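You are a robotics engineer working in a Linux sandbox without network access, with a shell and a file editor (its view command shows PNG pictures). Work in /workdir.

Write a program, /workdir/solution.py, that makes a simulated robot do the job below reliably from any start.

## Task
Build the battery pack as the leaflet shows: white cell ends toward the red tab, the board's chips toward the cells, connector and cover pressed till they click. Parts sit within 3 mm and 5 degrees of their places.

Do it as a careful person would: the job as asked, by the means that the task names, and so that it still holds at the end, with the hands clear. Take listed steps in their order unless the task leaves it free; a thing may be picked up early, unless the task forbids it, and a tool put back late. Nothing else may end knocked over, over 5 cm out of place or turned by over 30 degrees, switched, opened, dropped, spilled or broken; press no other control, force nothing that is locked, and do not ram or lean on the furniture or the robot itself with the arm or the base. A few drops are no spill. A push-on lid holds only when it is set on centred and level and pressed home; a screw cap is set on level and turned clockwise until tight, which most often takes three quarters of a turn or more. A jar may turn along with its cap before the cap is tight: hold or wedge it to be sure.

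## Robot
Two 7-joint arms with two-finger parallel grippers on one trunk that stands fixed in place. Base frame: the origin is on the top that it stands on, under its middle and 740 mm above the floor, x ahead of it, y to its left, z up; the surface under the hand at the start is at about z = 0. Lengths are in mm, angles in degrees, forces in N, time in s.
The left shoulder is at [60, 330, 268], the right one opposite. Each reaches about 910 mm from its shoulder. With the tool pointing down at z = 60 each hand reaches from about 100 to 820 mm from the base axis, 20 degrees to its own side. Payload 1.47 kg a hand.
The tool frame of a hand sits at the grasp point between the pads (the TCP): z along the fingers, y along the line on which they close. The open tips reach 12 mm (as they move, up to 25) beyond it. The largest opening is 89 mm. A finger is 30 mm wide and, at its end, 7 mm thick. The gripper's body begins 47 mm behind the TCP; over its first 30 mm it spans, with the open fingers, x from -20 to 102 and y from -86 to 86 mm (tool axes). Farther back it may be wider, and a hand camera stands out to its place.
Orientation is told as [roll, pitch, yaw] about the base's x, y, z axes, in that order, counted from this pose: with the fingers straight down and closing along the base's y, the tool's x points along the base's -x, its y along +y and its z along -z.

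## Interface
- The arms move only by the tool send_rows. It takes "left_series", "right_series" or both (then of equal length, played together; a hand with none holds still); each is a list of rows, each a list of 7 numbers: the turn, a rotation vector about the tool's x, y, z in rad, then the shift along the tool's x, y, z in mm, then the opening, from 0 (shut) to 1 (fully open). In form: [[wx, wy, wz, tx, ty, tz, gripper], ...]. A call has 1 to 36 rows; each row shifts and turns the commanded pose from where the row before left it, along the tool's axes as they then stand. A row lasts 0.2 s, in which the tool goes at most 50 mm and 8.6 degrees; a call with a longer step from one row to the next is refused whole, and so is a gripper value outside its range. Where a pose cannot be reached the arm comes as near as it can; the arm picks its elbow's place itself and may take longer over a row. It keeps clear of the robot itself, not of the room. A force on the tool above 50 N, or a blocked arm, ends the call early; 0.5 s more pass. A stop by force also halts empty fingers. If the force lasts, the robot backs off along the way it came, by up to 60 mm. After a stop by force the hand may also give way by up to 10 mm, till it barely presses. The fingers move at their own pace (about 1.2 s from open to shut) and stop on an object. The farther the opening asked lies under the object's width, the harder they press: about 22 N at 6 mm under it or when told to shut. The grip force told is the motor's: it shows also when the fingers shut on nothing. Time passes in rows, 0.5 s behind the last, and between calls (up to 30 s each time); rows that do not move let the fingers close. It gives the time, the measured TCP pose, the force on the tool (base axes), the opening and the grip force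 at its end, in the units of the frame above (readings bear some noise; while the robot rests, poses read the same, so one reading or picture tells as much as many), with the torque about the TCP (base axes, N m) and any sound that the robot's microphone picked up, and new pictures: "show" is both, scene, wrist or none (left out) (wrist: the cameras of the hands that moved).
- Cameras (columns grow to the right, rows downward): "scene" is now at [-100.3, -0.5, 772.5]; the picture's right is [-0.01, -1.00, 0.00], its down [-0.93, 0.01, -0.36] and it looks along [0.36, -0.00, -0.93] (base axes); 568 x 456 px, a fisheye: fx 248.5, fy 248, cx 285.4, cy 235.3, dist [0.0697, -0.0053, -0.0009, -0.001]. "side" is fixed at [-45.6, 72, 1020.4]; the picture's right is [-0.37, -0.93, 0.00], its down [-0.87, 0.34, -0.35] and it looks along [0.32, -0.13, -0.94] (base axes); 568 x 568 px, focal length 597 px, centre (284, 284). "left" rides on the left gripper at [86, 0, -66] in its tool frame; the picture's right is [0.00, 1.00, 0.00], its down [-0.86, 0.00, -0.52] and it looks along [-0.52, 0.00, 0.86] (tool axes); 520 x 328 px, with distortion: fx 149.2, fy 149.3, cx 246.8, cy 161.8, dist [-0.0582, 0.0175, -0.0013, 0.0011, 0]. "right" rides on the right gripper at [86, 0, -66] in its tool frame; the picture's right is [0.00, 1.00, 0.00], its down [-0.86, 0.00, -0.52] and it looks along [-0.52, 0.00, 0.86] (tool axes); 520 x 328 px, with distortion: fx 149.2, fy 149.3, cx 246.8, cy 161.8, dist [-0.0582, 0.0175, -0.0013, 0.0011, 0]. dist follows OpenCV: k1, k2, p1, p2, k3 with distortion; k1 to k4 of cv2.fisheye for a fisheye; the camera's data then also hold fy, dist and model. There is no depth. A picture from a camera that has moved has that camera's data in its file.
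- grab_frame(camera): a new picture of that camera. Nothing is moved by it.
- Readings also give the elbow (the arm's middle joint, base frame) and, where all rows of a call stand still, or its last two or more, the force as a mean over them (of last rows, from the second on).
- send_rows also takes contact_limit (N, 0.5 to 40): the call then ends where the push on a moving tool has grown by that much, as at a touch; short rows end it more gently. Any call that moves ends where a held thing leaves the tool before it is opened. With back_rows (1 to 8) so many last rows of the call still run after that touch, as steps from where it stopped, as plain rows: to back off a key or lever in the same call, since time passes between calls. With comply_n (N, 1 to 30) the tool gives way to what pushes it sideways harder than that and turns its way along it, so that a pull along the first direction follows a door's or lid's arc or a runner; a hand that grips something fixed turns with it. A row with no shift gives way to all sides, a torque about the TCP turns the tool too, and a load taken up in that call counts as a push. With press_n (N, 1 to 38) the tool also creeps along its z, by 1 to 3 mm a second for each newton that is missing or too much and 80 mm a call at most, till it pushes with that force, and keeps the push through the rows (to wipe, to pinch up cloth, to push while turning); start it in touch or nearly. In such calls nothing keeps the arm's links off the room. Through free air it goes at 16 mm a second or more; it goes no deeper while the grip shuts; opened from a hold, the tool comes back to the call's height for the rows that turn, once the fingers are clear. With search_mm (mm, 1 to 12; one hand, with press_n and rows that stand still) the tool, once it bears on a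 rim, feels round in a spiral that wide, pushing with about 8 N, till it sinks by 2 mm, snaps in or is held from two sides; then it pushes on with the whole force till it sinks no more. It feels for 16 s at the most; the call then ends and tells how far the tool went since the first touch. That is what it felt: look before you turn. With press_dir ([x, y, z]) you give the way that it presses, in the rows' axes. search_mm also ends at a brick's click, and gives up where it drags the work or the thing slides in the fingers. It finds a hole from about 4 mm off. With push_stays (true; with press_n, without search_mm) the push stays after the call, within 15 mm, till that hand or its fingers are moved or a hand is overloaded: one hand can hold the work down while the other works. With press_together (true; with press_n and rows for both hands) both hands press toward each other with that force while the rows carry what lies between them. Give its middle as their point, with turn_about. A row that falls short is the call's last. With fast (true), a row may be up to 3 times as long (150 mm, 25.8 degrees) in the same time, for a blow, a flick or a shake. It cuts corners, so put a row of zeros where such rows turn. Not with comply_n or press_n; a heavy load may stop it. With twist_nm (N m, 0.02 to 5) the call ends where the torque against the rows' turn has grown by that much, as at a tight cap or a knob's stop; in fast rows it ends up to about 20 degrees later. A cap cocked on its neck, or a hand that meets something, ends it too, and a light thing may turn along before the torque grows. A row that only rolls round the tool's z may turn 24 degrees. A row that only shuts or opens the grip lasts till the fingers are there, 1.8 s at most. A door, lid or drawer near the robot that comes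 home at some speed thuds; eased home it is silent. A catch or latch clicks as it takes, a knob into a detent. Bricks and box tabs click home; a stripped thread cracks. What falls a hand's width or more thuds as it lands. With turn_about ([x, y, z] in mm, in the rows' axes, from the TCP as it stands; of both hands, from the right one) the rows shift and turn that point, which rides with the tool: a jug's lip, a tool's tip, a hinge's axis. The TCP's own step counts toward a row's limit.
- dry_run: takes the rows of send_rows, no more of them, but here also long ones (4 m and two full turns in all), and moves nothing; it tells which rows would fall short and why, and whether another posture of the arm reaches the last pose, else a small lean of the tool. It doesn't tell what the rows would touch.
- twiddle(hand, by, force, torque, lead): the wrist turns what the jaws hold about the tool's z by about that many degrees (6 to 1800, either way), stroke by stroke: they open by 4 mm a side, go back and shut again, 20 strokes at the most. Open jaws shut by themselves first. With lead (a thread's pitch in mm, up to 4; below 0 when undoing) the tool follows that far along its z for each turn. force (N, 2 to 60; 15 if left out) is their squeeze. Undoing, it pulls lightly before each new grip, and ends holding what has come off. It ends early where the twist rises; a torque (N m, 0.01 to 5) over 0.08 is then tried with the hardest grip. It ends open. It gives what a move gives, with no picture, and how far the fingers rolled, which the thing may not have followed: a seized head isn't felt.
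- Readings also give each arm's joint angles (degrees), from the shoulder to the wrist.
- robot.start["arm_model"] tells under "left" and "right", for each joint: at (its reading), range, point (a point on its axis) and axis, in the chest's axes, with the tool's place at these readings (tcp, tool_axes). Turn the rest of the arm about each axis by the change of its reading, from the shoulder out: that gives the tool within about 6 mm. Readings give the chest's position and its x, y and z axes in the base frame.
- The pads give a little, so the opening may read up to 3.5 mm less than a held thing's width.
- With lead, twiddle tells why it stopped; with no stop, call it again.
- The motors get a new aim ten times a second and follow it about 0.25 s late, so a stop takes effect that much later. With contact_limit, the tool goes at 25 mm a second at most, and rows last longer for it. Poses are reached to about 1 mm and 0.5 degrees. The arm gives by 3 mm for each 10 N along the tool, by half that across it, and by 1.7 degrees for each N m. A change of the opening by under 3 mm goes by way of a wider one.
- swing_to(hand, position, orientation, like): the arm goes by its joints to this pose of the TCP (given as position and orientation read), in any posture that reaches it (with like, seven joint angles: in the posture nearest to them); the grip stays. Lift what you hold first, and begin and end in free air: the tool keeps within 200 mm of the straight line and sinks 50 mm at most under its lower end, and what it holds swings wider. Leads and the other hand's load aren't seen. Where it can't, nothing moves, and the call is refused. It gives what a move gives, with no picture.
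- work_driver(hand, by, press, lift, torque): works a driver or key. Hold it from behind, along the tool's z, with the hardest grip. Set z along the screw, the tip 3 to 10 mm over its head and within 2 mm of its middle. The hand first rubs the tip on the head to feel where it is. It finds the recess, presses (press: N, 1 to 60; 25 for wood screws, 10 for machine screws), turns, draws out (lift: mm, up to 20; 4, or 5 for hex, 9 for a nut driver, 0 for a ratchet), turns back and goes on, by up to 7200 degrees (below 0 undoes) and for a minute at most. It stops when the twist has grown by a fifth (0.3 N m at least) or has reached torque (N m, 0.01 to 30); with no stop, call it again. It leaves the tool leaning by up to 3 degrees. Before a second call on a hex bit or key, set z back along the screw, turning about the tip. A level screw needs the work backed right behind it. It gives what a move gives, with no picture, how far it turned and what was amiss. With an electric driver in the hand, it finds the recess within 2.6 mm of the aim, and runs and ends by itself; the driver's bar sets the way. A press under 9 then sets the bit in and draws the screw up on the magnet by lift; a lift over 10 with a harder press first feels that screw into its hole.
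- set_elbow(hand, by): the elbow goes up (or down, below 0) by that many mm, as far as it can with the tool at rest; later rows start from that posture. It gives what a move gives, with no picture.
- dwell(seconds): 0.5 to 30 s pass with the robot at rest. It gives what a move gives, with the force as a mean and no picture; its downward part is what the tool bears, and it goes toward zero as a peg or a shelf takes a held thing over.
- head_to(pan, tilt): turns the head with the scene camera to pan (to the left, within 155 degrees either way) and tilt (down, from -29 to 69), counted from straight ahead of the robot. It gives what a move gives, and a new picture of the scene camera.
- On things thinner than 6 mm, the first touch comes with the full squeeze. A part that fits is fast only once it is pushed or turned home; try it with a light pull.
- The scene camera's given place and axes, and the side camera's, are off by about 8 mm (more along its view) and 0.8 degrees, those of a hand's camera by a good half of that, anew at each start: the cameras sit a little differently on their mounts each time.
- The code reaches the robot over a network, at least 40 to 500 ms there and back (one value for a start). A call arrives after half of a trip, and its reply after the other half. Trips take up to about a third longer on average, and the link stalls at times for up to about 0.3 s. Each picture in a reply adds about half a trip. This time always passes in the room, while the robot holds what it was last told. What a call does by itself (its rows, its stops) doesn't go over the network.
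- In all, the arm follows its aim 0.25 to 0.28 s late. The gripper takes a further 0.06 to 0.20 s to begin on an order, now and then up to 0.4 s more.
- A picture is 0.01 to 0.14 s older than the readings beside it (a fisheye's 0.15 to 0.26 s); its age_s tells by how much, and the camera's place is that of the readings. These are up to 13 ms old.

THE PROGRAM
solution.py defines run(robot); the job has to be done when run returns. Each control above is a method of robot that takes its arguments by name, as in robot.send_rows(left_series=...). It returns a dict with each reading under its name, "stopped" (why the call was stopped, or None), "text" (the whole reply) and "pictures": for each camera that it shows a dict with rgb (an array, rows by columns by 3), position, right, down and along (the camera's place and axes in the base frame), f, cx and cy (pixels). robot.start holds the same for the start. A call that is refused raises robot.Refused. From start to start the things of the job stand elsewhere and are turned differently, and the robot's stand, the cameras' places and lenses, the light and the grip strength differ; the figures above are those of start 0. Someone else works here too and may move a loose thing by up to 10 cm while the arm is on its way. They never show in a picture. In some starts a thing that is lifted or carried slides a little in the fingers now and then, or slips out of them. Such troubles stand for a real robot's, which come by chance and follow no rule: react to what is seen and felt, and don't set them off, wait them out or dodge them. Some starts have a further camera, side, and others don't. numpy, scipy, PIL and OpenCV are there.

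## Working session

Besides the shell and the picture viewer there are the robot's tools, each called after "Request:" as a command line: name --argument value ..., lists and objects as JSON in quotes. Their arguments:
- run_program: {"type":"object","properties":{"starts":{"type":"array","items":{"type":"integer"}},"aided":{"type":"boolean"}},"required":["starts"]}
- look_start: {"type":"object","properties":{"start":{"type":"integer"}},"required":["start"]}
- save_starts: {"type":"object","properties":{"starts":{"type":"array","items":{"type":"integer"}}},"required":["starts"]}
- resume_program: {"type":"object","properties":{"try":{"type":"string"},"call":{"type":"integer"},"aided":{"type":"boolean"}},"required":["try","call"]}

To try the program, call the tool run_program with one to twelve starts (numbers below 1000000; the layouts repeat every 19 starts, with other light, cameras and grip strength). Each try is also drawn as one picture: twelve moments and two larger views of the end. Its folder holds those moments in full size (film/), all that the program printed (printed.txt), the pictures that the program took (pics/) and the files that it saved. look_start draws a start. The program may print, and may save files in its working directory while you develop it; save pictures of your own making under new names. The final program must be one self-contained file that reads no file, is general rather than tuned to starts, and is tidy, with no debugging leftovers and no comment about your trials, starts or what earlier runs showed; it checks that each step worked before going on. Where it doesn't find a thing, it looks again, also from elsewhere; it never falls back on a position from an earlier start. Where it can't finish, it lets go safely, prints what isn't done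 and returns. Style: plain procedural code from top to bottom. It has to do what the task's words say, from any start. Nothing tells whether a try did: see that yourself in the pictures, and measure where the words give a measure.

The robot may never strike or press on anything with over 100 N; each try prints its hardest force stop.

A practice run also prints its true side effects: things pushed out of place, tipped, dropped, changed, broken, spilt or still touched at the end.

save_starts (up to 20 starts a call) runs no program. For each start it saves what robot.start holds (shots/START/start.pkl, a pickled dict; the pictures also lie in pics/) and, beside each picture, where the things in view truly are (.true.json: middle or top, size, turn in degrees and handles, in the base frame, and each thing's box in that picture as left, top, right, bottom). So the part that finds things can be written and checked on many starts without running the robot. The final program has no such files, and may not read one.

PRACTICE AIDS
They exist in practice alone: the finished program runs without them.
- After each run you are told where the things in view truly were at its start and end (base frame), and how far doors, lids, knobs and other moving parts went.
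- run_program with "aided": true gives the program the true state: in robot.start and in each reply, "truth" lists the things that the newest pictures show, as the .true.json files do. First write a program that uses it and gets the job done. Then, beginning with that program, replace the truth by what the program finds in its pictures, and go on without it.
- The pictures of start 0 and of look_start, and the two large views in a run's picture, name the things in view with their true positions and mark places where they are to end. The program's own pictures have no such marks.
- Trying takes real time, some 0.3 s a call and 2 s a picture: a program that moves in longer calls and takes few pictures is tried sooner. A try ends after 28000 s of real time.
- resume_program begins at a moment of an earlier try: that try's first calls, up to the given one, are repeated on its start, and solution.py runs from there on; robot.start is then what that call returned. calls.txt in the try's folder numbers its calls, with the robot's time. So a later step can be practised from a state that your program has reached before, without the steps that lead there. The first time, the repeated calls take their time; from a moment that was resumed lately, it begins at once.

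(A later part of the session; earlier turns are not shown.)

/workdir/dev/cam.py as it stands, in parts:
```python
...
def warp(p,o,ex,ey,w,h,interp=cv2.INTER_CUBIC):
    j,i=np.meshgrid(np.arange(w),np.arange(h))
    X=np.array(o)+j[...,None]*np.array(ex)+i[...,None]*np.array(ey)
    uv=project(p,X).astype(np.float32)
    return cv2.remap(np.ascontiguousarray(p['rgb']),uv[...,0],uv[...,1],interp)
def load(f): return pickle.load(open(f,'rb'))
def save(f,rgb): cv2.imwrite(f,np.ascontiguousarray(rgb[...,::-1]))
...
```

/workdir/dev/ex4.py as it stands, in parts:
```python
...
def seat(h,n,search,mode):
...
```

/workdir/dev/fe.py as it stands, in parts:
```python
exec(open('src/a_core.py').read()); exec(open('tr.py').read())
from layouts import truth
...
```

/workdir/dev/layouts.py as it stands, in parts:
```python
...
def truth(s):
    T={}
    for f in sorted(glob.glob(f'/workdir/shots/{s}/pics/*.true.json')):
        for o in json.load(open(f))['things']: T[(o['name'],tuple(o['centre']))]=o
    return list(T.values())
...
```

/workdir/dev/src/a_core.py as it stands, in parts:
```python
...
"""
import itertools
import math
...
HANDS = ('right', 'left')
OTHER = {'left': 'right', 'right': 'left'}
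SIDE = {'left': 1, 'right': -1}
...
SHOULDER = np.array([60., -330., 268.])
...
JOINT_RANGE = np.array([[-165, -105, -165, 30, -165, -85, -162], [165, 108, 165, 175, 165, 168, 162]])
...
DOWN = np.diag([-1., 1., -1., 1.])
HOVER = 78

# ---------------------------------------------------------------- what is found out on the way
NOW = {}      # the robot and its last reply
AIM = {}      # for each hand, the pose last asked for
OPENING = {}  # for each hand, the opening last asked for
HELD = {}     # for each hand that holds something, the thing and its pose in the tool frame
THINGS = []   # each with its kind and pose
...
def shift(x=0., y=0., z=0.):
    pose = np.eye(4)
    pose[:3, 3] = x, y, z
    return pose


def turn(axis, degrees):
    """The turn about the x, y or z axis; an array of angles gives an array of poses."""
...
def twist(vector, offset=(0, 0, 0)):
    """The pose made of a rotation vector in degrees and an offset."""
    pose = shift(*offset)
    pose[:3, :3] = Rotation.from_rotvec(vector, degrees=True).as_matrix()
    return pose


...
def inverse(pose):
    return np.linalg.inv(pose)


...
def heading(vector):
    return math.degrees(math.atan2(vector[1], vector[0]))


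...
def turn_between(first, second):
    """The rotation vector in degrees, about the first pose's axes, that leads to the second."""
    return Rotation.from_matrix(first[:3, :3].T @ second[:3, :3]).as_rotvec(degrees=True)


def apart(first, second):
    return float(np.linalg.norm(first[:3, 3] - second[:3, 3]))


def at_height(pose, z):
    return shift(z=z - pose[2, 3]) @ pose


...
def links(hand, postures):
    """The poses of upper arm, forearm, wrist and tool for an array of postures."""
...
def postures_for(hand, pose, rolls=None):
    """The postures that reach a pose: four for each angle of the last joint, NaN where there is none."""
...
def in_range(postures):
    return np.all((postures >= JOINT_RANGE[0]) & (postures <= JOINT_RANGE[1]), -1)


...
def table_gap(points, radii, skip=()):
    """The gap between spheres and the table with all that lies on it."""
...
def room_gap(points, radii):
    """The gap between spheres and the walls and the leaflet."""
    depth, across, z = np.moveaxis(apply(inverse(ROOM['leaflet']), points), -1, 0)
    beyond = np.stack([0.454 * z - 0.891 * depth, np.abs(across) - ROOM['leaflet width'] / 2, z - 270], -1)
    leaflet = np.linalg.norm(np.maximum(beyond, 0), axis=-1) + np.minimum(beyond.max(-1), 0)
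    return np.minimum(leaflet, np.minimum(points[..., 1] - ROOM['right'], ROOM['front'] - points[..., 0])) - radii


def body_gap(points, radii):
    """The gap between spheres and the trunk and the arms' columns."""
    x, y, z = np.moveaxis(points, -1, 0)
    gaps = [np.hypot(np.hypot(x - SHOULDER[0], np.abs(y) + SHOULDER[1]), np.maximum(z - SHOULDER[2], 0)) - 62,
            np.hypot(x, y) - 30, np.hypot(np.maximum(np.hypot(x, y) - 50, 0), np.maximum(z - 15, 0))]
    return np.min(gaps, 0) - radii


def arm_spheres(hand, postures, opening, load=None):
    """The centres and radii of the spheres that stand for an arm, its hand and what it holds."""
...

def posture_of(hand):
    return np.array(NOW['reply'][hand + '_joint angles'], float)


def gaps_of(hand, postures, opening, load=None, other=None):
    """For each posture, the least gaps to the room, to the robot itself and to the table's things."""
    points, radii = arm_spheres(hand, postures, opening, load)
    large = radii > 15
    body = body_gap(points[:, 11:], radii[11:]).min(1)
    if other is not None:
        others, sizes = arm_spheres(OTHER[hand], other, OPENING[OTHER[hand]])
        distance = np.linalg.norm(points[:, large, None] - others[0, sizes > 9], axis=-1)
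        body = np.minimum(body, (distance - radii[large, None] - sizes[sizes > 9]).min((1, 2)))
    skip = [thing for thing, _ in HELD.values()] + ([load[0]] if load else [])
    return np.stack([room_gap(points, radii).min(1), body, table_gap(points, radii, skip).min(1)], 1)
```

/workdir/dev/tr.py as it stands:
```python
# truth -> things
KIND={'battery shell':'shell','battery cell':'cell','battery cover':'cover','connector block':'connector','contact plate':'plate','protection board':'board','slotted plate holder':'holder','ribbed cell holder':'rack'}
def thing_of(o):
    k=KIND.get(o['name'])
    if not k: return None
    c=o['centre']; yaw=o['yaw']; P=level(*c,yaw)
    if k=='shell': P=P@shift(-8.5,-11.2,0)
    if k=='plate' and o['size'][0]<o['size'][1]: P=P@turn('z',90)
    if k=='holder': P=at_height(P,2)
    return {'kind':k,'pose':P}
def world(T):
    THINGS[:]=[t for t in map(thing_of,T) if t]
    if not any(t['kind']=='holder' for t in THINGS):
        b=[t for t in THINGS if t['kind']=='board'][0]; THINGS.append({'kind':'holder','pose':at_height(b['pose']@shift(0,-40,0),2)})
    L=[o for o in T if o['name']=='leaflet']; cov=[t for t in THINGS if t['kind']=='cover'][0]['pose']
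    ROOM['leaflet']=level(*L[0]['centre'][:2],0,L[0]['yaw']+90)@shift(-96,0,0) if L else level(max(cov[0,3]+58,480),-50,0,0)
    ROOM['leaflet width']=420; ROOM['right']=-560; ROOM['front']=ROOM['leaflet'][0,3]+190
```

View /workdir/tmp/a.png

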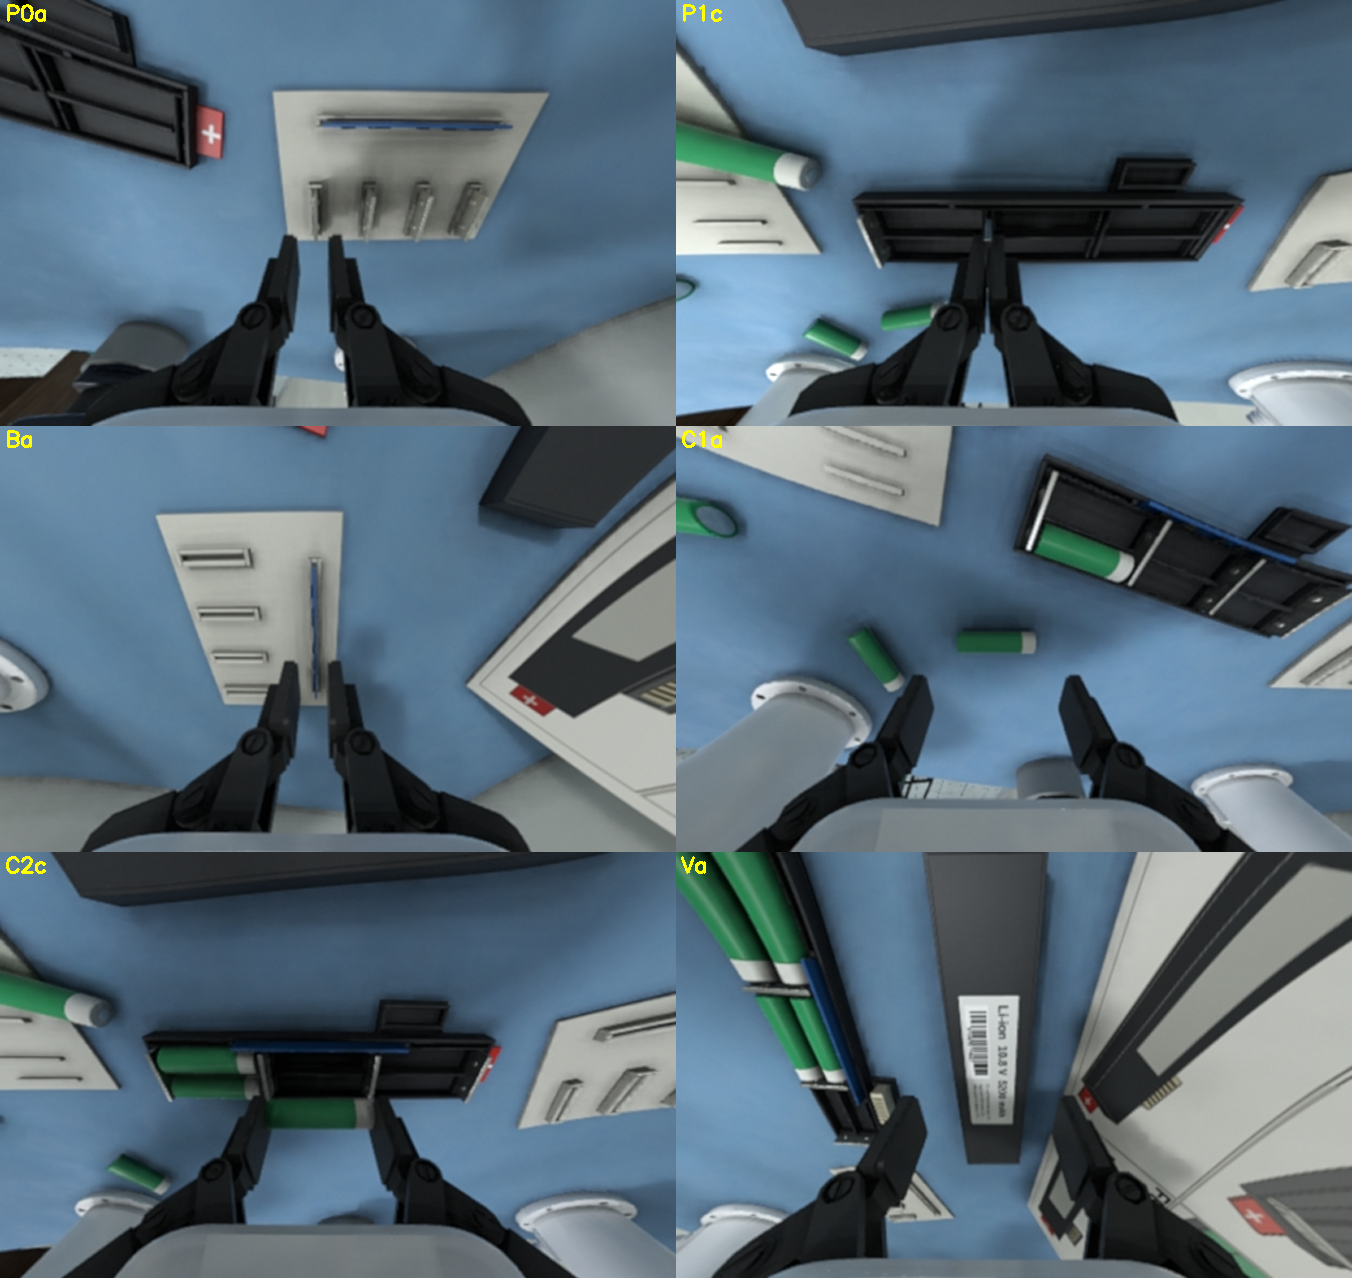

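```bash
cd /workdir/dev; export OMP_NUM_THREADS=1
python3 - <<'E'
s=open('src/a_core.py').read()
i=s.index('def posture_of(hand):')
s=s[:i]+'''def posture_of(hand):
    return np.array(NOW['reply'][hand + '_joint angles'], float)


def gaps_of(hand, postures, opening, load=None, other=None):
    """For each posture, the least gaps to the room, to the robot itself and to the table's things."""
    points, radii = arm_spheres(hand, postures, opening, load)
    body = body_gap(points[:, 11:], radii[11:]).min(1)
    others, sizes = arm_spheres(OTHER[hand], PARKED if other is None else other, OPENING[OTHER[hand]])
    distance = np.linalg.norm(points[:, radii > 9, None] - others[0, sizes > 9], axis=-1)
    body = np.minimum(body, (distance - radii[radii > 9, None] - sizes[sizes > 9]).min((1, 2)))
    skip = [thing for thing, _ in HELD.values()] + ([load[0]] if load else [])
    return np.stack([room_gap(points, radii).min(1), body, table_gap(points, radii, skip).min(1)], 1)


def strain(postures):
    """How awkward postures are: 0 for a plain one, and more when swivelled or near a joint's limit."""
    spare = np.minimum(postures - JOINT_RANGE[0], JOINT_RANGE[1] - postures)
    return (np.abs(postures[:, 2]) + np.abs(postures[:, 4])) / 25 + np.sum(np.maximum(25 - spare, 0) ** 2, 1) / 150


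def nearest_posture(hand, pose, like):
    postures = postures_for(hand, pose, like[6] + np.arange(-24, 25, 2.))
    postures = postures[in_range(postures)]
    return postures[np.argmin(np.linalg.norm(postures - like, axis=1))] if len(postures) else None
'''
s=s.replace("HOVER = 78\n","PARKED = np.array([0., -25, 0, 95, 0, 110, 0])\nHOVER = 78\n")
open('src/a_core.py','w').write(s)
E
cat > src/b_move.py <<'E'


# ---------------------------------------------------------------- moving

class Setback(Exception):
    """A step did not work; it may be tried again."""


def call(control, **arguments):
    NOW['reply'] = getattr(NOW['robot'], control)(**arguments)
    return NOW['reply']


def tool(hand):
    pose = shift(*NOW['reply'][hand + '_position'])
    pose[:3, :3] = Rotation.from_euler('xyz', NOW['reply'][hand + '_orientation'], degrees=True).as_matrix()
    return pose @ DOWN


def width(hand):
    return NOW['reply'][hand + '_width']


def move(hand, pose, step=20, rest=0, **options):
    """Go straight to a pose and then rest for some rows. Tells whether the move ran to its end."""
    start, vector = AIM[hand], turn_between(AIM[hand], pose)
    count = min(max(1, math.ceil(apart(start, pose) / step), math.ceil(np.linalg.norm(vector) / 6)), 36 - rest)
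    gripper = min(1., (OPENING[hand] + 0.5) / 89) if OPENING[hand] else 0.
    rows = []
    for i in range(count):
        axes = (start @ twist(vector * i / count))[:3, :3]
        offset = axes.T @ (pose[:3, 3] - start[:3, 3]) / count
        rows.append([*np.radians(vector / count).tolist(), *offset.tolist(), gripper])
    reply = call('send_rows', **{hand + '_series': rows + [[0.] * 6 + [gripper]] * rest}, **options)
    whole = not reply['stopped'] and apart(tool(hand), pose) < 6
    AIM[hand] = pose if whole else tool(hand)
    return whole


def set_opening(hand, opening):
    if opening != OPENING[hand]:
        OPENING[hand] = opening
        move(hand, AIM[hand])


def rise(hand, height):
    """Go straight up, gently at first."""
    if AIM[hand][2, 3] < height - 25:
        move(hand, shift(z=12) @ AIM[hand], step=5)
    if AIM[hand][2, 3] < height - 2:
        move(hand, at_height(AIM[hand], height))


def leg_is_clear(hand, start, end, wanted):
    """Whether a swing between two postures keeps its distances and stays near the straight line."""
    postures = np.linspace(start, end, int(np.abs(end - start).max() / 4) + 3)
    path = links(hand, postures)[:, 3, :3, 3]
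    if np.linalg.norm(path - np.linspace(path[0], path[-1], len(path)), axis=1).max() > 160:
        return False
    if path[:, 2].min() < min(path[0, 2], path[-1, 2]) - 35:
        return False
    return np.all(gaps_of(hand, postures, OPENING[hand], HELD.get(hand), posture_of(OTHER[hand])) >= wanted)


def routes(hand, goal):
    """Lists of postures that lead to the goal through free air, the shortest first."""
    start = posture_of(hand)
    stops = [start, goal]
    ends = gaps_of(hand, stops, OPENING[hand], HELD.get(hand), posture_of(OTHER[hand]))
    wanted = np.minimum((25, 10, 14), ends.min(0) - 2)
    for posture, height in itertools.product((start, goal), (40, 130)):
        stops.append(nearest_posture(hand, shift(z=height) @ links(hand, posture)[0, 3], posture))
    for posture in np.linspace(start, goal, 3):
        place = links(hand, posture)[0, 3, :2, 3]
        bearing = heading((place[0] - SHOULDER[0], -SIDE[hand] * place[1] - SHOULDER[1]))
        stops += [np.array([bearing, lean, 0, 125, 0, 55 - lean, posture[6]]) for lean in (10, -15)]
    stops = [stop for stop in stops if stop is not None]
    spans = np.abs(np.array(stops)[:, None] - stops).max(-1) + 30
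    chains = [(0, *between, 1) for count in range(4) for between in itertools.permutations(range(2, len(stops)), count)]
    clear = functools.cache(lambda a, b: leg_is_clear(hand, stops[a], stops[b], wanted))
    for chain in sorted(chains, key=lambda chain: spans[chain[:-1], chain[1:]].sum()):
        if all(clear(a, b) for a, b in zip(chain, chain[1:])):
            yield [stops[i] for i in chain[1:]]


def swing(hand, posture):
    pose = links(hand, posture)[0, 3]
    angles = Rotation.from_matrix((pose @ DOWN)[:3, :3]).as_euler('xyz', degrees=True)
    reply = call('swing_to', hand=hand, position=pose[:3, 3].tolist(), orientation=angles.tolist(),
                 like=posture.tolist())
    AIM[hand] = tool(hand) if reply['stopped'] else pose
    if reply['stopped']:
        raise Setback(f'the {hand} arm was stopped on its way: {reply["stopped"]}')


def travel(hand, goal):
    """Swing the arm to a posture by a way that is clear."""
    for attempt in range(5):
        if np.abs(posture_of(hand) - goal).max() < 1:
            return
        route = next(itertools.islice(routes(hand, goal), attempt, None), None)
        if route is None:
            break
        try:
            for posture in route:
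                swing(hand, posture)
            return
        except NOW['robot'].Refused:
            continue
    raise Setback(f'the {hand} arm finds no way')


def park(hand):
    if np.abs(posture_of(hand) - PARKED)[:6].max() > 5:
        rise(hand, HOVER)
        travel(hand, np.r_[PARKED[:6], np.clip(posture_of(hand)[6], -120, 120)])
E
sed -i 's/^import itertools$/import functools\nimport itertools/' src/a_core.py
cat > src/d_plan.py <<'E'


# ---------------------------------------------------------------- planning

def approach(hand, pose, opening, load, free=True):
    """The cost of coming down on a tool pose and the posture above it; None if it cannot be done."""
    postures = postures_for(hand, pose)
    postures = postures[in_range(postures)]
    postures = postures[np.argsort(strain(postures))[:16]]
    if not len(postures):
        return None
    gaps = gaps_of(hand, postures, opening, load)
    if not free:
        gaps[:, 2] = 5
    costs = strain(postures) + np.maximum((20, 20, 0.5) - gaps, 0) @ (0.4, 0.3, 5)
    costs[np.any(gaps < (1, 0, -1.5), 1)] = np.inf
    for i in np.argsort(costs)[:4]:
        above = nearest_posture(hand, at_height(pose, max(HOVER, pose[2, 3] + 30)), postures[i])
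        if costs[i] < np.inf and above is not None and np.abs(above - postures[i]).max() < 25:
            if np.all(gaps_of(hand, above, opening, load)[0, :2] > 0):
                return costs[i], above
    return None


def grip_from_above(thing, across, height, opening, lean=0, along=0):
    """A grip from above whose fingers close at an angle to the thing's y axis."""
    pose = turn('z', across) @ shift(x=along) @ turn('y', lean) @ shift(z=height) @ DOWN
    return {'pose': pose, 'opening': opening, 'cost': abs(lean) / 4 + abs(along) / 10}


def fitting_grips(thing):
    """The grips with which a thing can go to its seat."""
    kind = thing['kind']
    across, height, opening = GRIP[kind][:3]
    leans = (0, 15, -15, 30, -30, 45, -45) if kind == 'cell' else (0,)
    return [grip_from_above(thing, across + flip, height, opening, lean) for lean in leans for flip in (0, 180)]


def fetching_grips(thing):
    """The grips with which a thing can be put elsewhere on the table."""
    grips = fitting_grips(thing)
    if thing['kind'] == 'cell':
        grips += [grip_from_above(thing, flip, 21, 30, lean, along)
                  for lean in (0, 20, -20, 40, -40) for along in (0, 24, -24) for flip in (0, 180)]
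    return grips


def pick_ways(thing, grips):
    """The ways to pick a thing up, the best first."""
    ways = []
    for hand, grip in itertools.product(HANDS, grips):
        found = approach(hand, thing['pose'] @ grip['pose'], grip['opening'], (thing, inverse(grip['pose'])))
        if found:
            cost = found[0] + grip['cost'] + (hand != NOW['hand'])
            ways.append({'thing': thing, 'hand': hand, 'grip': grip, 'above': found[1], 'cost': cost})
    return sorted(ways, key=lambda way: way['cost'])
E
cat > fe2.py <<'E'
for f in('a_core','b_move','d_plan'): exec(open(f'src/{f}.py').read())
exec(open('tr.py').read())
GRIP={'plate':(0,23,16),'board':(0,23,16),'cell':(90,18,80),'connector':(0,25,26),'cover':(0,18.5,72),'shell':(0,18,66)}
from layouts import truth
import time
np.set_printoptions(linewidth=200,precision=0,suppress=True)
OPENING.update(left=80,right=80); NOW['hand']='right'
for s in range(19):
    world(truth(s)); t0=time.time()
    for t in THINGS:
        if t['kind'] in('holder','rack'): continue
        W=pick_ways(t,fitting_grips(t)); tag='fit'
        if not W or W[0]['cost']>6:
            if W: print(s,t['kind'],t['pose'][:3,3],tag,'%.1f'%W[0]['cost'],W[0]['hand'],W[0]['grip']['cost'],W[0]['above'],gaps_of(W[0]['hand'],nearest_posture(W[0]['hand'],t['pose']@W[0]['grip']['pose'],W[0]['above']),W[0]['grip']['opening'],(t,inverse(W[0]['grip']['pose']))))
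            W=pick_ways(t,fetching_grips(t)); tag='fetch'
            if not W: print(s,t['kind'],t['pose'][:3,3],'NONE')
            elif W[0]['grip']['opening']==30: print(s,t['kind'],t['pose'][:3,3],tag,'%.1f'%W[0]['cost'],W[0]['hand'],W[0]['grip']['cost'],W[0]['above'])
print(time.time()-t0)
E
time python3 fe2.py
```

```text
0 shell [ 141. -155.    6.] fit 6.0 left 0.0 [ 81.  16.   0. 123.  -0.  41. -93.] [[225.  36.  -1.]]
0 cell [495. 131.   9.] NONE
0 cell [539. 158.   9.] fit 13.6 left 3.75 [ 14.  19.   0. 119.  22.  43.  75.] [[ 13. 249.  -1.]]
0 cell [539. 158.   9.] fetch 10.1 right 2.4 [  47.   50.   -0.   69.    0.   62. -120.]
0 plate [ 346. -333.   13.] fit 6.7 right 0.0 [ -1. -20.  -0. 165.  -0.  35.   6.] [[100.  88.  -1.]]
0 plate [ 341. -373.   13.] fit 6.8 right 0.0 [ -9. -20.  -0. 165.   0.  35.  -2.] [[101.  86.  -1.]]
0 plate [ 336. -413.   13.] fit 6.7 right 0.0 [-17. -19.   0. 164.   0.  35. -10.] [[81. 90. -1.]]
0 plate [ 331. -452.   13.] fit 6.3 right 0.0 [-24. -17.   0. 163.   0.  34. -17.] [[47. 98. -1.]]
0 cover [ 465. -108.   10.] fit 6.5 right 0.0 [ 29.  12.  -0. 130.   0.  39. -61.] [[ 10. 225.   0.]]
1 cell [112.  15.   9.] fit 7.0 left 0.0 [ 81. -13.   0. 159.   0.  34.  35.] [[288.  19.  -1.]]
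1 cell [112.  15.   9.] fetch 6.6 left 0.0 [ 81. -13.   0. 159.   0.  34. 125.]
1 cell [196. 256.   9.] fit 7.1 right 0.0 [77. 35.  0. 94. -0. 51. 29.] [[166.  13.  -1.]]
1 cell [196. 256.   9.] fetch 5.0 right 0.0 [ 77.  35.  -0.  94.   0.  51. 119.]
1 cell [402. 320.   9.] fit 6.2 left 0.0 [   2.   -8.    0.  154.    0.   34. -116.] [[168. 138.  -0.]]
1 cell [402. 320.   9.] fetch 6.2 left 0.0 [  2.  -8.  -0. 154.  -0.  34. -26.]
1 cell [436.  32.   9.] fit 11.3 right 0.0 [ 44.  21.  -0. 116.   0.  43. -36.] [[  4. 232.  -0.]]
1 cell [436.  32.   9.] fetch 8.4 right 0.0 [  44.   21.   -0.  116.    0.   43. -126.]
1 cell [468. 118.   9.] NONE
1 plate [ 360. -307.   13.] fit 6.1 left 0.0 [65. 60.  0. 50. -0. 70. 60.] [[ 61. 130.  -1.]]
1 plate [ 356. -347.   13.] fit 6.3 right 0.0 [ -3. -17.  -0. 163.  -0.  35.   2.] [[66. 97. -1.]]
1 plate [ 353. -387.   13.] fit 6.3 right 0.0 [-11. -17.   0. 162.   0.  34.  -6.] [[83. 99. -1.]]
1 plate [ 350. -427.   13.] fit 6.0 right 0.0 [-18. -15.  -0. 161.  -0.  34. -13.] [[ 69. 106.  -1.]]
1 connector [ 232. -399.    8.] fit 14.3 right 0.0 [-107.  -37.   65.  161. -133.  -48.   64.] [[37. 68. -1.]]
2 plate [ 351. -376.   13.] fit 6.4 right 0.0 [ -9. -18.  -0. 163.  -0.  35.  25.] [[98. 96. -1.]]
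2 plate [ 329. -409.   13.] fit 7.0 right 0.0 [-16. -21.   0. 166.   0.  35.  18.] [[65. 83. -1.]]
2 plate [ 307. -443.   13.] fit 7.4 right 0.0 [-25. -23.  -0. 168.   0.  36.   9.] [[31. 75. -1.]]
2 connector [ 276. -198.    8.] fit 6.0 left 0.0 [ 68.  29.   0. 103.  -0.  48. -55.] [[207.  86.  -1.]]
3 cell [634. 347.   9.] fit 9.4 left 0.0 [  -2.   30.   -0.  102.    0.   48. -138.] [[ 12. 282.  -0.]]
3 cell [634. 347.   9.] fetch 6.0 left 0.0 [ -2.  30.  -0. 102.   0.  48. 132.]
3 cell [400. 433.   9.] fit 6.0 left 0.0 [-17.  -6.  -0. 152.  -0.  34. -52.] [[144. 150.  -0.]]
3 cell [400. 433.   9.] fetch 6.0 left 0.0 [-17.  -6.   0. 152.   0.  34.  38.]
3 plate [ 275. -233.   13.] fit 6.0 left 0.0 [  69.   35.    0.   94.   -0.   51. -129.] [[210.  81.  -1.]]
3 plate [ 262. -271.   13.] fit 6.0 left 0.0 [71. 41.  0. 83. -0. 56. 53.] [[202.  56.  -1.]]
3 plate [ 250. -309.   13.] fit 6.0 left 0.0 [  73.   48.    0.   71.   -0.   61. -125.] [[192.  24.  -1.]]
3 board [ 330. -272.   13.] fit 6.0 left 0.0 [ 66.  47.  -0.  74.   0.  60. -42.] [[159. 110.  -1.]]
3 connector [ 539. -230.    8.] fit 12.2 right 0.0 [ 12.  16.  -0. 123.   0.  41.  62.] [[  2. 239.  -0.]]
4 cell [503. 311.   9.] fit 6.0 left 0.0 [  2.   9.  -0. 134.   0.  38. -78.] [[ 29. 214.  -1.]]
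4 cell [486. 163.   9.] fit 9.7 right 0.0 [ 49.  45.  -0.  77.   0.  58. -83.] [[  8. 235.  -1.]]
4 cell [486. 163.   9.] fetch 8.2 left 0.0 [  21.   11.   -0.  130.    0.   38. -117.]
4 cell [418. 207.  13.] NONE
4 plate [ 257. -245.   13.] fit 6.0 left 0.0 [  71.   36.    0.   92.   -0.   52. -116.] [[231.  50.  -1.]]
4 plate [ 252. -285.   13.] fit 6.0 left 0.0 [73. 43.  0. 80. -0. 57. 66.] [[209.  42.  -0.]]
4 plate [ 247. -325.   13.] fit 6.0 left 0.0 [74. 52. -0. 64.  0. 64. 67.] [[174.  26.  -1.]]
4 plate [ 241. -364.   13.] fit 8.8 left 0.0 [  75.   67.   -0.   37.    0.   76. -112.] [[135.  15.  -1.]]
4 board [ 314. -313.   13.] fit 6.0 left 0.0 [ 68.  55.   0.  59.  -0.  66. -29.] [[140.  87.  -1.]]
4 connector [189. -94.   8.] fit 6.0 left 0.0 [ 73.   9.   0. 134.   0.  38.   2.] [[289.  53.  -1.]]
5 cell [309. 347.  12.] NONE
5 cell [ 76. 182.   9.] fit 8.8 right 0.0 [ 77.  20.  11. 118.  -6.  42. 107.] [[173.  10.  -0.]]
5 cell [ 15. 159.   9.] fit 13.0 right 3.75 [ 22.  43.  71. 124. -38.  44. 124.] [[170.  23.  -0.]]
5 cell [ 15. 159.   9.] fetch 11.9 right 2.4 [  50.   29.   47.  116.  -29.   47. -146.]
5 plate [ 248. -239.   13.] fit 6.0 left 0.0 [  72.   34.    0.   95.   -0.   51. -106.] [[143.  41.  -1.]]
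5 plate [ 249. -279.   13.] fit 6.0 left 0.0 [73. 42. -0. 82.  0. 56. 75.] [[113.  43.  -1.]]
5 plate [ 250. -319.   13.] fit 6.0 left 0.0 [  74.   51.   -0.   66.    0.   63. -104.] [[158.  24.  -1.]]
5 plate [ 252. -359.   13.] fit 7.0 left 0.0 [74. 66. -0. 40.  0. 75. 76.] [[138.  26.  -1.]]
5 board [ 315. -297.   13.] fit 6.0 left 0.0 [ 68.  51.  -0.  66.   0.  63. -20.] [[99. 91. -1.]]
5 connector [  18. -118.    8.] fit 13.8 right 0.0 [ 23.  64. 105. 159. 113. -70. -34.] [[163.  25.  -0.]]
6 cell [368. 413.   9.] fit 6.7 left 0.0 [-15. -13.  -0. 159.  -0.  34.  17.] [[177. 117.  -0.]]
6 cell [368. 413.   9.] fetch 6.6 left 0.0 [-15. -13.  -0. 159.  -0.  34. 107.]
6 plate [ 329. -224.   13.] fit 6.0 left 0.0 [  64.   37.   -0.   90.    0.   53. -113.] [[163. 120.  -1.]]
6 plate [ 332. -264.   13.] fit 6.0 left 0.0 [  65.   45.    0.   76.   -0.   59. -112.] [[170. 111.  -0.]]
6 plate [ 334. -304.   13.] fit 6.0 left 0.0 [  67.   55.   -0.   59.    0.   66. -110.] [[187. 107.  -1.]]
6 plate [ 337. -344.   13.] fit 7.1 right 0.0 [ -3. -22.   0. 166.   0.  35.  -6.] [[107.  80.  -1.]]
7 shell [190. -58.   6.] fit 6.0 left 0.0 [ 72.   3.  -0. 141.   0.  36. -18.] [[130.  48.  -1.]]
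7 cell [98. -7.  9.] fit 19.0 left 7.5 [ 75.  14.   7. 125.   0.  71.   4.] [[200.   3.  -0.]]
7 cell [98. -7.  9.] fetch 7.6 right 0.0 [ 83. -11.  -0. 157.  -0.  34.  72.]
7 cell [  63. -165.    9.] fit 12.1 left 0.0 [ 66.  19.  24. 122. -11.  42. -27.] [[237.   5.  -1.]]
7 cell [  63. -165.    9.] fetch 9.8 left 0.0 [ 42.  26.  50. 121. -28.  46.  75.]
7 cell [315. 364.   9.] fit 8.8 right 3.75 [72. 52. -2. 68. -0. 44.  8.] [[162.  65.  -0.]]
7 cell [ 7. 99.  9.] fit 17.1 left 0.0 [126. -36. -30. 173. -26.  42.  82.] [[284.   5.  -0.]]
7 cell [ 7. 99.  9.] fetch 12.3 right 5.0 [ 63.  20.  29. 120.   4.  58.  38.]
7 plate [ 213. -291.   13.] fit 6.9 left 0.0 [ 66.  43.  13.  81. -11.  57.  96.] [[87. 20. -1.]]
7 plate [ 223. -330.   13.] fit 8.1 left 0.0 [ 59.  56.  30.  64. -26.  67. 102.] [[77. 21. -1.]]
7 plate [ 233. -369.   13.] fit 11.5 left 0.0 [ 69.  72.  25.  31. -24.  80.  96.] [[77. 16. -1.]]
7 plate [ 242. -407.   13.] fit 14.0 right 0.0 [-117.  -48.   70.  161. -123.  -57. -109.] [[22. 39. -1.]]
7 board [ 291. -333.   13.] fit 6.0 left 0.0 [71. 59. -0. 52.  0. 69. -5.] [[55. 65. -1.]]
7 connector [120.  78.   8.] fit 8.6 right 0.0 [ 11.  12.  70. 140. -19.  38. 120.] [[166.  22.  -0.]]
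8 cell [398. 392.   9.] fit 6.2 left 0.0 [-10.  -8.   0. 154.   0.  34. -16.] [[159. 140.  -0.]]
8 cell [398. 392.   9.] fetch 6.2 left 0.0 [ -10.   -8.    0.  154.    0.   34. -106.]
8 cell [111.  72.   9.] fit 8.9 left 0.0 [ 79. -25.  -0. 169.  -0.  36. 131.] [[288.  57.  -0.]]
8 cell [111.  72.   9.] fetch 8.9 left 0.0 [ 79. -25.   0. 169.   0.  36.  41.]
8 cell [201. -75.   9.] fit 6.0 left 0.0 [ 71.   7.  -0. 137.   0.  37. -24.] [[206.  59.  -1.]]
8 cell [201. -75.   9.] fetch 6.0 left 0.0 [ 71.   7.  -0. 137.   0.  37.  66.]
8 plate [ 332. -237.   13.] fit 6.0 left 0.0 [64. 40. -0. 85.  0. 55. 45.] [[ 74. 124.  -1.]]
8 plate [ 319. -274.   13.] fit 6.0 left 0.0 [  67.   46.    0.   75.   -0.   59. -132.] [[119. 100.  -1.]]
8 plate [ 306. -312.   13.] fit 6.0 left 0.0 [69. 54.  0. 61. -0. 65. 50.] [[107.  80.  -1.]]
8 plate [ 293. -350.   13.] fit 7.8 left 0.0 [  71.   68.   -0.   35.    0.   77. -128.] [[151.  64.  -1.]]
8 connector [ 208. -242.    8.] fit 6.0 left 0.0 [75. 33. -0. 97.  0. 50. 15.] [[208.  39.  -1.]]
9 cell [378. 210.  13.] NONE
9 cell [310. 470.   9.] fit 7.7 left 0.0 [-29. -20.  -0. 165.  -0.  35.   2.] [[291.  88.  -1.]]
9 cell [310. 470.   9.] fetch 7.7 left 0.0 [-29. -20.  -0. 165.  -0.  35.  92.]
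9 cell [258. 378.   9.] fit 12.1 left 3.75 [-14. -25.   1. 166.  -0.  53.  -2.] [[252.  78.  -0.]]
9 cell [258. 378.   9.] fetch 8.2 right 2.4 [ 74.  65.  -0.  42.   0.  74. -27.]
9 plate [ 288. -169.   13.] fit 6.0 left 0.0 [ 65.  26.  -0. 109.   0.  46. -98.] [[186. 110.  -0.]]
9 plate [ 300. -207.   13.] fit 6.0 left 0.0 [ 66.  32.   0.  98.  -0.  50. -97.] [[175. 100.  -1.]]
9 plate [ 312. -245.   13.] fit 6.0 left 0.0 [66. 40.  0. 86. -0. 55. 83.] [[132. 105.  -1.]]
9 plate [ 323. -284.   13.] fit 6.0 left 0.0 [ 67.  49.   0.  70.  -0.  61. -96.] [[156.  98.  -1.]]
10 shell [226. -96.   6.] fit 6.0 left 0.0 [ 69.  11.  -0. 130.   0.  38. -37.] [[175.  87.  -1.]]
10 cell [498. 237.   9.] fit 6.0 left 0.0 [ 12.  10.  -0. 133.   0.  38.  83.] [[ 36. 217.  -1.]]
10 cell [108. 206.   9.] fit 19.2 right 7.5 [76. 37. -2. 91. 27. 72. 42.] [[164.   1.  -0.]]
10 cell [108. 206.   9.] fetch 10.2 right 2.4 [ 84.  20.  -0. 117.   0.  43. 155.]
10 cell [324. 212.  14.] NONE
10 plate [ 335. -331.   13.] fit 7.2 left 0.0 [ 67.  66.  -0.  39.   0.  75. -96.] [[130. 104.  -1.]]
10 plate [ 346. -370.   13.] fit 6.6 right 0.0 [ -8. -19.  -0. 164.  -0.  35. -25.] [[100.  90.  -1.]]
10 connector [ 217. -282.    8.] fit 6.5 left 0.0 [ 76.  41.   0.  84.  -0.  55. 130.] [[201.  18.  -0.]]
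11 cell [552. 281.   9.] fit 6.0 left 0.0 [  6.  17.   0. 122.  -0.  41. -22.] [[ 61. 242.  -1.]]
11 cell [552. 281.   9.] fetch 6.0 left 0.0 [  6.  17.   0. 122.  -0.  41.  68.]
11 cell [360. 153.  13.] NONE
11 cell [ 246. -153.    9.] fit 6.0 left 0.0 [ 69.  21.   0. 117.  -0.  43.  42.] [[200.  99.  -1.]]
11 cell [ 246. -153.    9.] fetch 6.0 left 0.0 [ 69.  21.  -0. 117.   0.  43. 132.]
11 plate [ 366. -332.   13.] fit 6.0 right 0.0 [ -0. -15.  -0. 161.  -0.  34.  -0.] [[100. 106.  -1.]]
12 cell [215. 324.   9.] fit 8.2 right 0.0 [ 51.  59.  45.  66. -40.  70. 137.] [[166.  25.  -0.]]
12 cell [329. 359.  13.] NONE
12 cell [181. 417.   9.] fit 16.2 left 0.0 [-105.  -33.   50.  166. -143.  -43.   77.] [[216.  28.  -0.]]
12 cell [181. 417.   9.] fetch 16.2 left 0.0 [ 34. -33. -50. 166. 143. -43. -85.]
12 plate [ 247. -185.   13.] fit 6.0 left 0.0 [  70.   25.   -0.  109.    0.   45. -117.] [[203.  84.  -1.]]
12 plate [ 242. -225.   13.] fit 6.0 left 0.0 [  72.   32.    0.   99.   -0.   49. -115.] [[223.  51.  -0.]]
12 plate [ 237. -265.   13.] fit 6.0 left 0.0 [  73.   38.   -0.   88.    0.   54. -114.] [[234.  23.  -1.]]
12 plate [ 232. -304.   13.] fit 6.1 left 0.0 [75. 46.  0. 75. -0. 59. 68.] [[195.  20.  -1.]]
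12 board [ 304. -253.   13.] fit 6.0 left 0.0 [ 67.  41.   0.  84.  -0.  55. -30.] [[171.  96.  -1.]]
13 cell [353. 356.  13.] NONE
13 cell [165. 389.   9.] fit 19.4 left 7.5 [-66. -34.  15. 173.  21.  70.  11.] [[257.  19.  -1.]]
13 cell [165. 389.   9.] fetch 18.8 left 2.4 [ -90.  -34.   46.  168. -144.  -43.   92.]
13 cell [ 48. 229.   9.] fetch 20.6 right 5.0 [ 59.  61.  68.  93.  99. -67.  86.]
13 plate [ 308. -182.   13.] fit 6.0 left 0.0 [  64.   29.   -0.  103.    0.   48. -127.] [[142. 132.  -1.]]
13 plate [ 301. -222.   13.] fit 6.0 left 0.0 [  66.   35.   -0.   94.    0.   51. -125.] [[163. 103.  -1.]]
13 connector [ 226. -169.    8.] fit 6.0 left 0.0 [ 72.  22.  -0. 115.   0.  43.  23.] [[200.  85.  -1.]]
14 cell [390. 387.   9.] fit 6.3 left 0.0 [-10. -10.  -0. 156.  -0.  34. -60.] [[129. 132.  -0.]]
14 cell [390. 387.   9.] fetch 6.3 left 0.0 [-10. -10.  -0. 156.  -0.  34.  30.]
14 cell [491. 184.   9.] NONE
14 cell [345. 286.  13.] NONE
14 plate [ 286. -197.   13.] fit 6.0 left 0.0 [ 67.  30.  -0. 102.   0.  48.  35.] [[147. 112.  -1.]]
14 plate [ 265. -231.   13.] fit 6.0 left 0.0 [70. 34.  0. 95. -0. 51. 38.] [[172.  79.  -1.]]
14 plate [ 244. -265.   13.] fit 6.0 left 0.0 [73. 39.  0. 87. -0. 54. 41.] [[202.  46.  -1.]]
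14 plate [ 223. -299.   13.] fit 6.9 left 0.0 [ 66.  45.  13.  78. -11.  59.  49.] [[177.  23.  -1.]]
14 board [ 310. -282.   13.] fit 6.0 left 0.0 [ 68.  47.   0.  73.  -0.  60. 126.] [[143.  90.  -1.]]
15 cell [158. 373.   9.] fit 23.8 right 11.25 [ 36.  62.  51.  85.   2.  34. -79.] [[161.   1.  -1.]]
15 cell [158. 373.   9.] fetch 21.7 left 2.4 [  34.  -35.  -42.  169.  146.  -43. -106.]
15 cell [ 94. 222.   9.] fit 10.0 right 3.75 [ 55.  26.  29. 117.   2.  34. 116.] [[168.  19.  -1.]]
15 plate [ 335. -241.   13.] fit 6.0 left 0.0 [  64.   41.    0.   84.   -0.   56. -137.] [[163. 125.  -0.]]
15 plate [ 320. -279.   13.] fit 6.0 left 0.0 [67. 47. -0. 73.  0. 60. 46.] [[155. 100.  -1.]]
15 plate [ 306. -316.   13.] fit 6.0 left 0.0 [69. 55. -0. 59.  0. 66. 48.] [[172.  80.  -1.]]
15 plate [ 291. -353.   13.] fit 8.6 left 0.0 [  71.   71.   -0.   30.    0.   79. -130.] [[148.  61.  -1.]]
15 connector [ 166. -205.    8.] fit 7.3 left 0.0 [ 88.  25. -10. 110.   6.  45. 148.] [[310.  32.  -0.]]
16 cell [289. 436.   9.] fit 9.5 left 0.0 [-25. -28.  -0. 171.  -0.  37.   1.] [[299.  57.  -1.]]
16 cell [289. 436.   9.] fetch 9.4 left 0.0 [-25. -28.  -0. 171.  -0.  37. -89.]
16 cell [440. 382.   9.] fit 6.0 left 0.0 [ -8.  -1.  -0. 146.  -0.  35. 128.] [[207. 171.  -1.]]
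16 plate [ 358. -305.   13.] fit 6.0 left 0.0 [  65.   59.   -0.   52.    0.   69. -119.] [[144. 128.  -1.]]
16 connector [ 236. -347.    8.] fit 7.2 left 0.0 [ 67.  59.  17.  53. -15.  69. -36.] [[108.  21.  -0.]]
17 cell [ 72. 131.   9.] fit 10.4 right 0.0 [ 15.  50.  81. 125. -59.  62.  74.] [[172.  25.  -1.]]
17 cell [110. 419.   9.] fit 20.4 left 7.5 [-99. -37.  29. 173.  21.  73.  -5.] [[322.  18.  -1.]]
17 cell [537. 372.   9.] fit 6.0 left 0.0 [ -5.  14.   0. 126.  -0.  40.  84.] [[ 39. 233.  -1.]]
17 cell [116.  68.   9.] fit 8.6 right 0.0 [  2.  13.  79. 142. -22.  38.  -3.] [[166.  26.  -1.]]
17 cell [455. 349.   9.] fit 6.5 left 0.0 [ -3.   1.  -0. 144.   0.  35. 145.] [[ 50. 180.  -1.]]
17 cell [455. 349.   9.] fetch 6.0 left 0.0 [  -3.    1.    0.  144.   -0.   35. -125.]
17 plate [ 235. -164.   13.] fit 6.0 left 0.0 [ 70.  22.  -0. 115.   0.  43.  41.] [[163.  91.  -1.]]
17 plate [ 215. -199.   13.] fit 6.0 left 0.0 [  74.   26.   -0.  108.    0.   46. -135.] [[217.  76.  -0.]]
17 plate [ 196. -234.   13.] fit 6.0 left 0.0 [  76.   31.    0.  100.   -0.   49. -133.] [[241.  41.  -1.]]
17 plate [ 177. -269.   13.] fit 8.8 left 0.0 [ 68.  37.  13.  91. -10.  53.  56.] [[210.  13.  -1.]]
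17 board [ 263. -248.   13.] fit 6.0 left 0.0 [ 71.  37.  -0.  91.   0.  53. -48.] [[166.  61.  -1.]]
17 connector [149. -50.   8.] fit 6.4 right 0.0 [  72.  -18.    0.  163.    0.   35. -132.] [[135.  38.  -0.]]
18 shell [ 289. -149.    6.] fit 6.0 left 0.0 [ 64.  23.  -0. 113.   0.  44. -22.] [[120. 126.  -1.]]
18 cell [ 79. 101.   9.] fit 11.6 right 0.0 [  9.  42.  82. 132. -54.  56. -17.] [[170.  16.  -0.]]
18 cell [ 79. 101.   9.] fetch 10.7 right 5.0 [ 76.  19.   6. 118.   9.  61.  25.]
18 cell [ 78. -60.   9.] fit 16.5 right 3.75 [ 91. -14. -13. 158.  10.  47.  37.] [[153.   1.  -1.]]
18 cell [ 78. -60.   9.] fetch 9.3 right 0.0 [ 86. -23.  -0. 168.  -0.  36. 141.]
18 plate [ 307. -341.   13.] fit 7.0 left 0.0 [  70.   65.   -0.   40.    0.   74. -103.] [[125.  78.  -1.]]
18 plate [ 312. -380.   13.] fit 8.2 right 0.0 [-11. -27.   0. 170.   0.  37. -18.] [[92. 61. -1.]]
18 plate [ 317. -420.   13.] fit 7.4 right 0.0 [-19. -23.  -0. 167.  -0.  36. -26.] [[77. 75. -1.]]
18 plate [ 322. -460.   13.] fit 6.5 right 0.0 [-26. -18.   0. 164.   0.  35. -33.] [[39. 94. -1.]]
18 connector [ 213. -310.    8.] fit 8.7 left 0.0 [ 59.  50.  27.  74. -23.  62. 148.] [[194.  20.  -1.]]
8.210545301437378
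real	2m49.256s
user	2m37.859s
sys	0m6.303s
```

```bash
cd /workdir/dev; cat > v1.py <<'E'
from cam import *
from layouts import truth
ims=[]
for s,c in((0,(495,131)),(1,(468,118)),(14,(491,184))):
    r=load(f'../shots/{s}/start.pkl'); row=[]
    print(s,[(o['centre'],o['yaw'],o['tilt'],o['size']) for o in truth(s) if o['name']=='leaflet' or o['name']=='battery cell' and o['centre'][0]>430])
    for n in('scene','side','left'):
        p=r['pictures'].get(n)
        if p is None: row.append(np.zeros((300,400,3),np.uint8)); continue
        row.append(warp(p,[c[0]+100,c[1]+130,5],[0,-.66,0],[-.66,0,0],400,300))
    ims.append(np.hstack(row))
save('../tmp/a.png',np.vstack(ims))
E
python3 v1.py
```

```text
0 [([495.0, 131.0, 9.0], 122.0, 99, [65.0, 18.0, 18.0]), ([539.0, 158.0, 9.0], 167.0, 0, [65.0, 18.0, 18.0]), ([610.0, -89.0, 133.0], -91.0, 0, [420.0, 193.0, 265.0])]
1 [([436.0, 32.0, 9.0], 170.0, 0, [65.0, 18.0, 18.0]), ([468.0, 118.0, 9.0], 101.0, 0, [65.0, 18.0, 18.0]), ([579.0, -108.0, 133.0], -90.0, 0, [420.0, 193.0, 265.0])]
14 [([463.0, 418.0, 9.0], -74.0, 0, [65.0, 18.0, 18.0]), ([491.0, 184.0, 9.0], 59.0, 135, [65.0, 18.0, 18.0]), ([604.0, 7.0, 133.0], -92.0, 0, [420.0, 193.0, 265.0])]
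```

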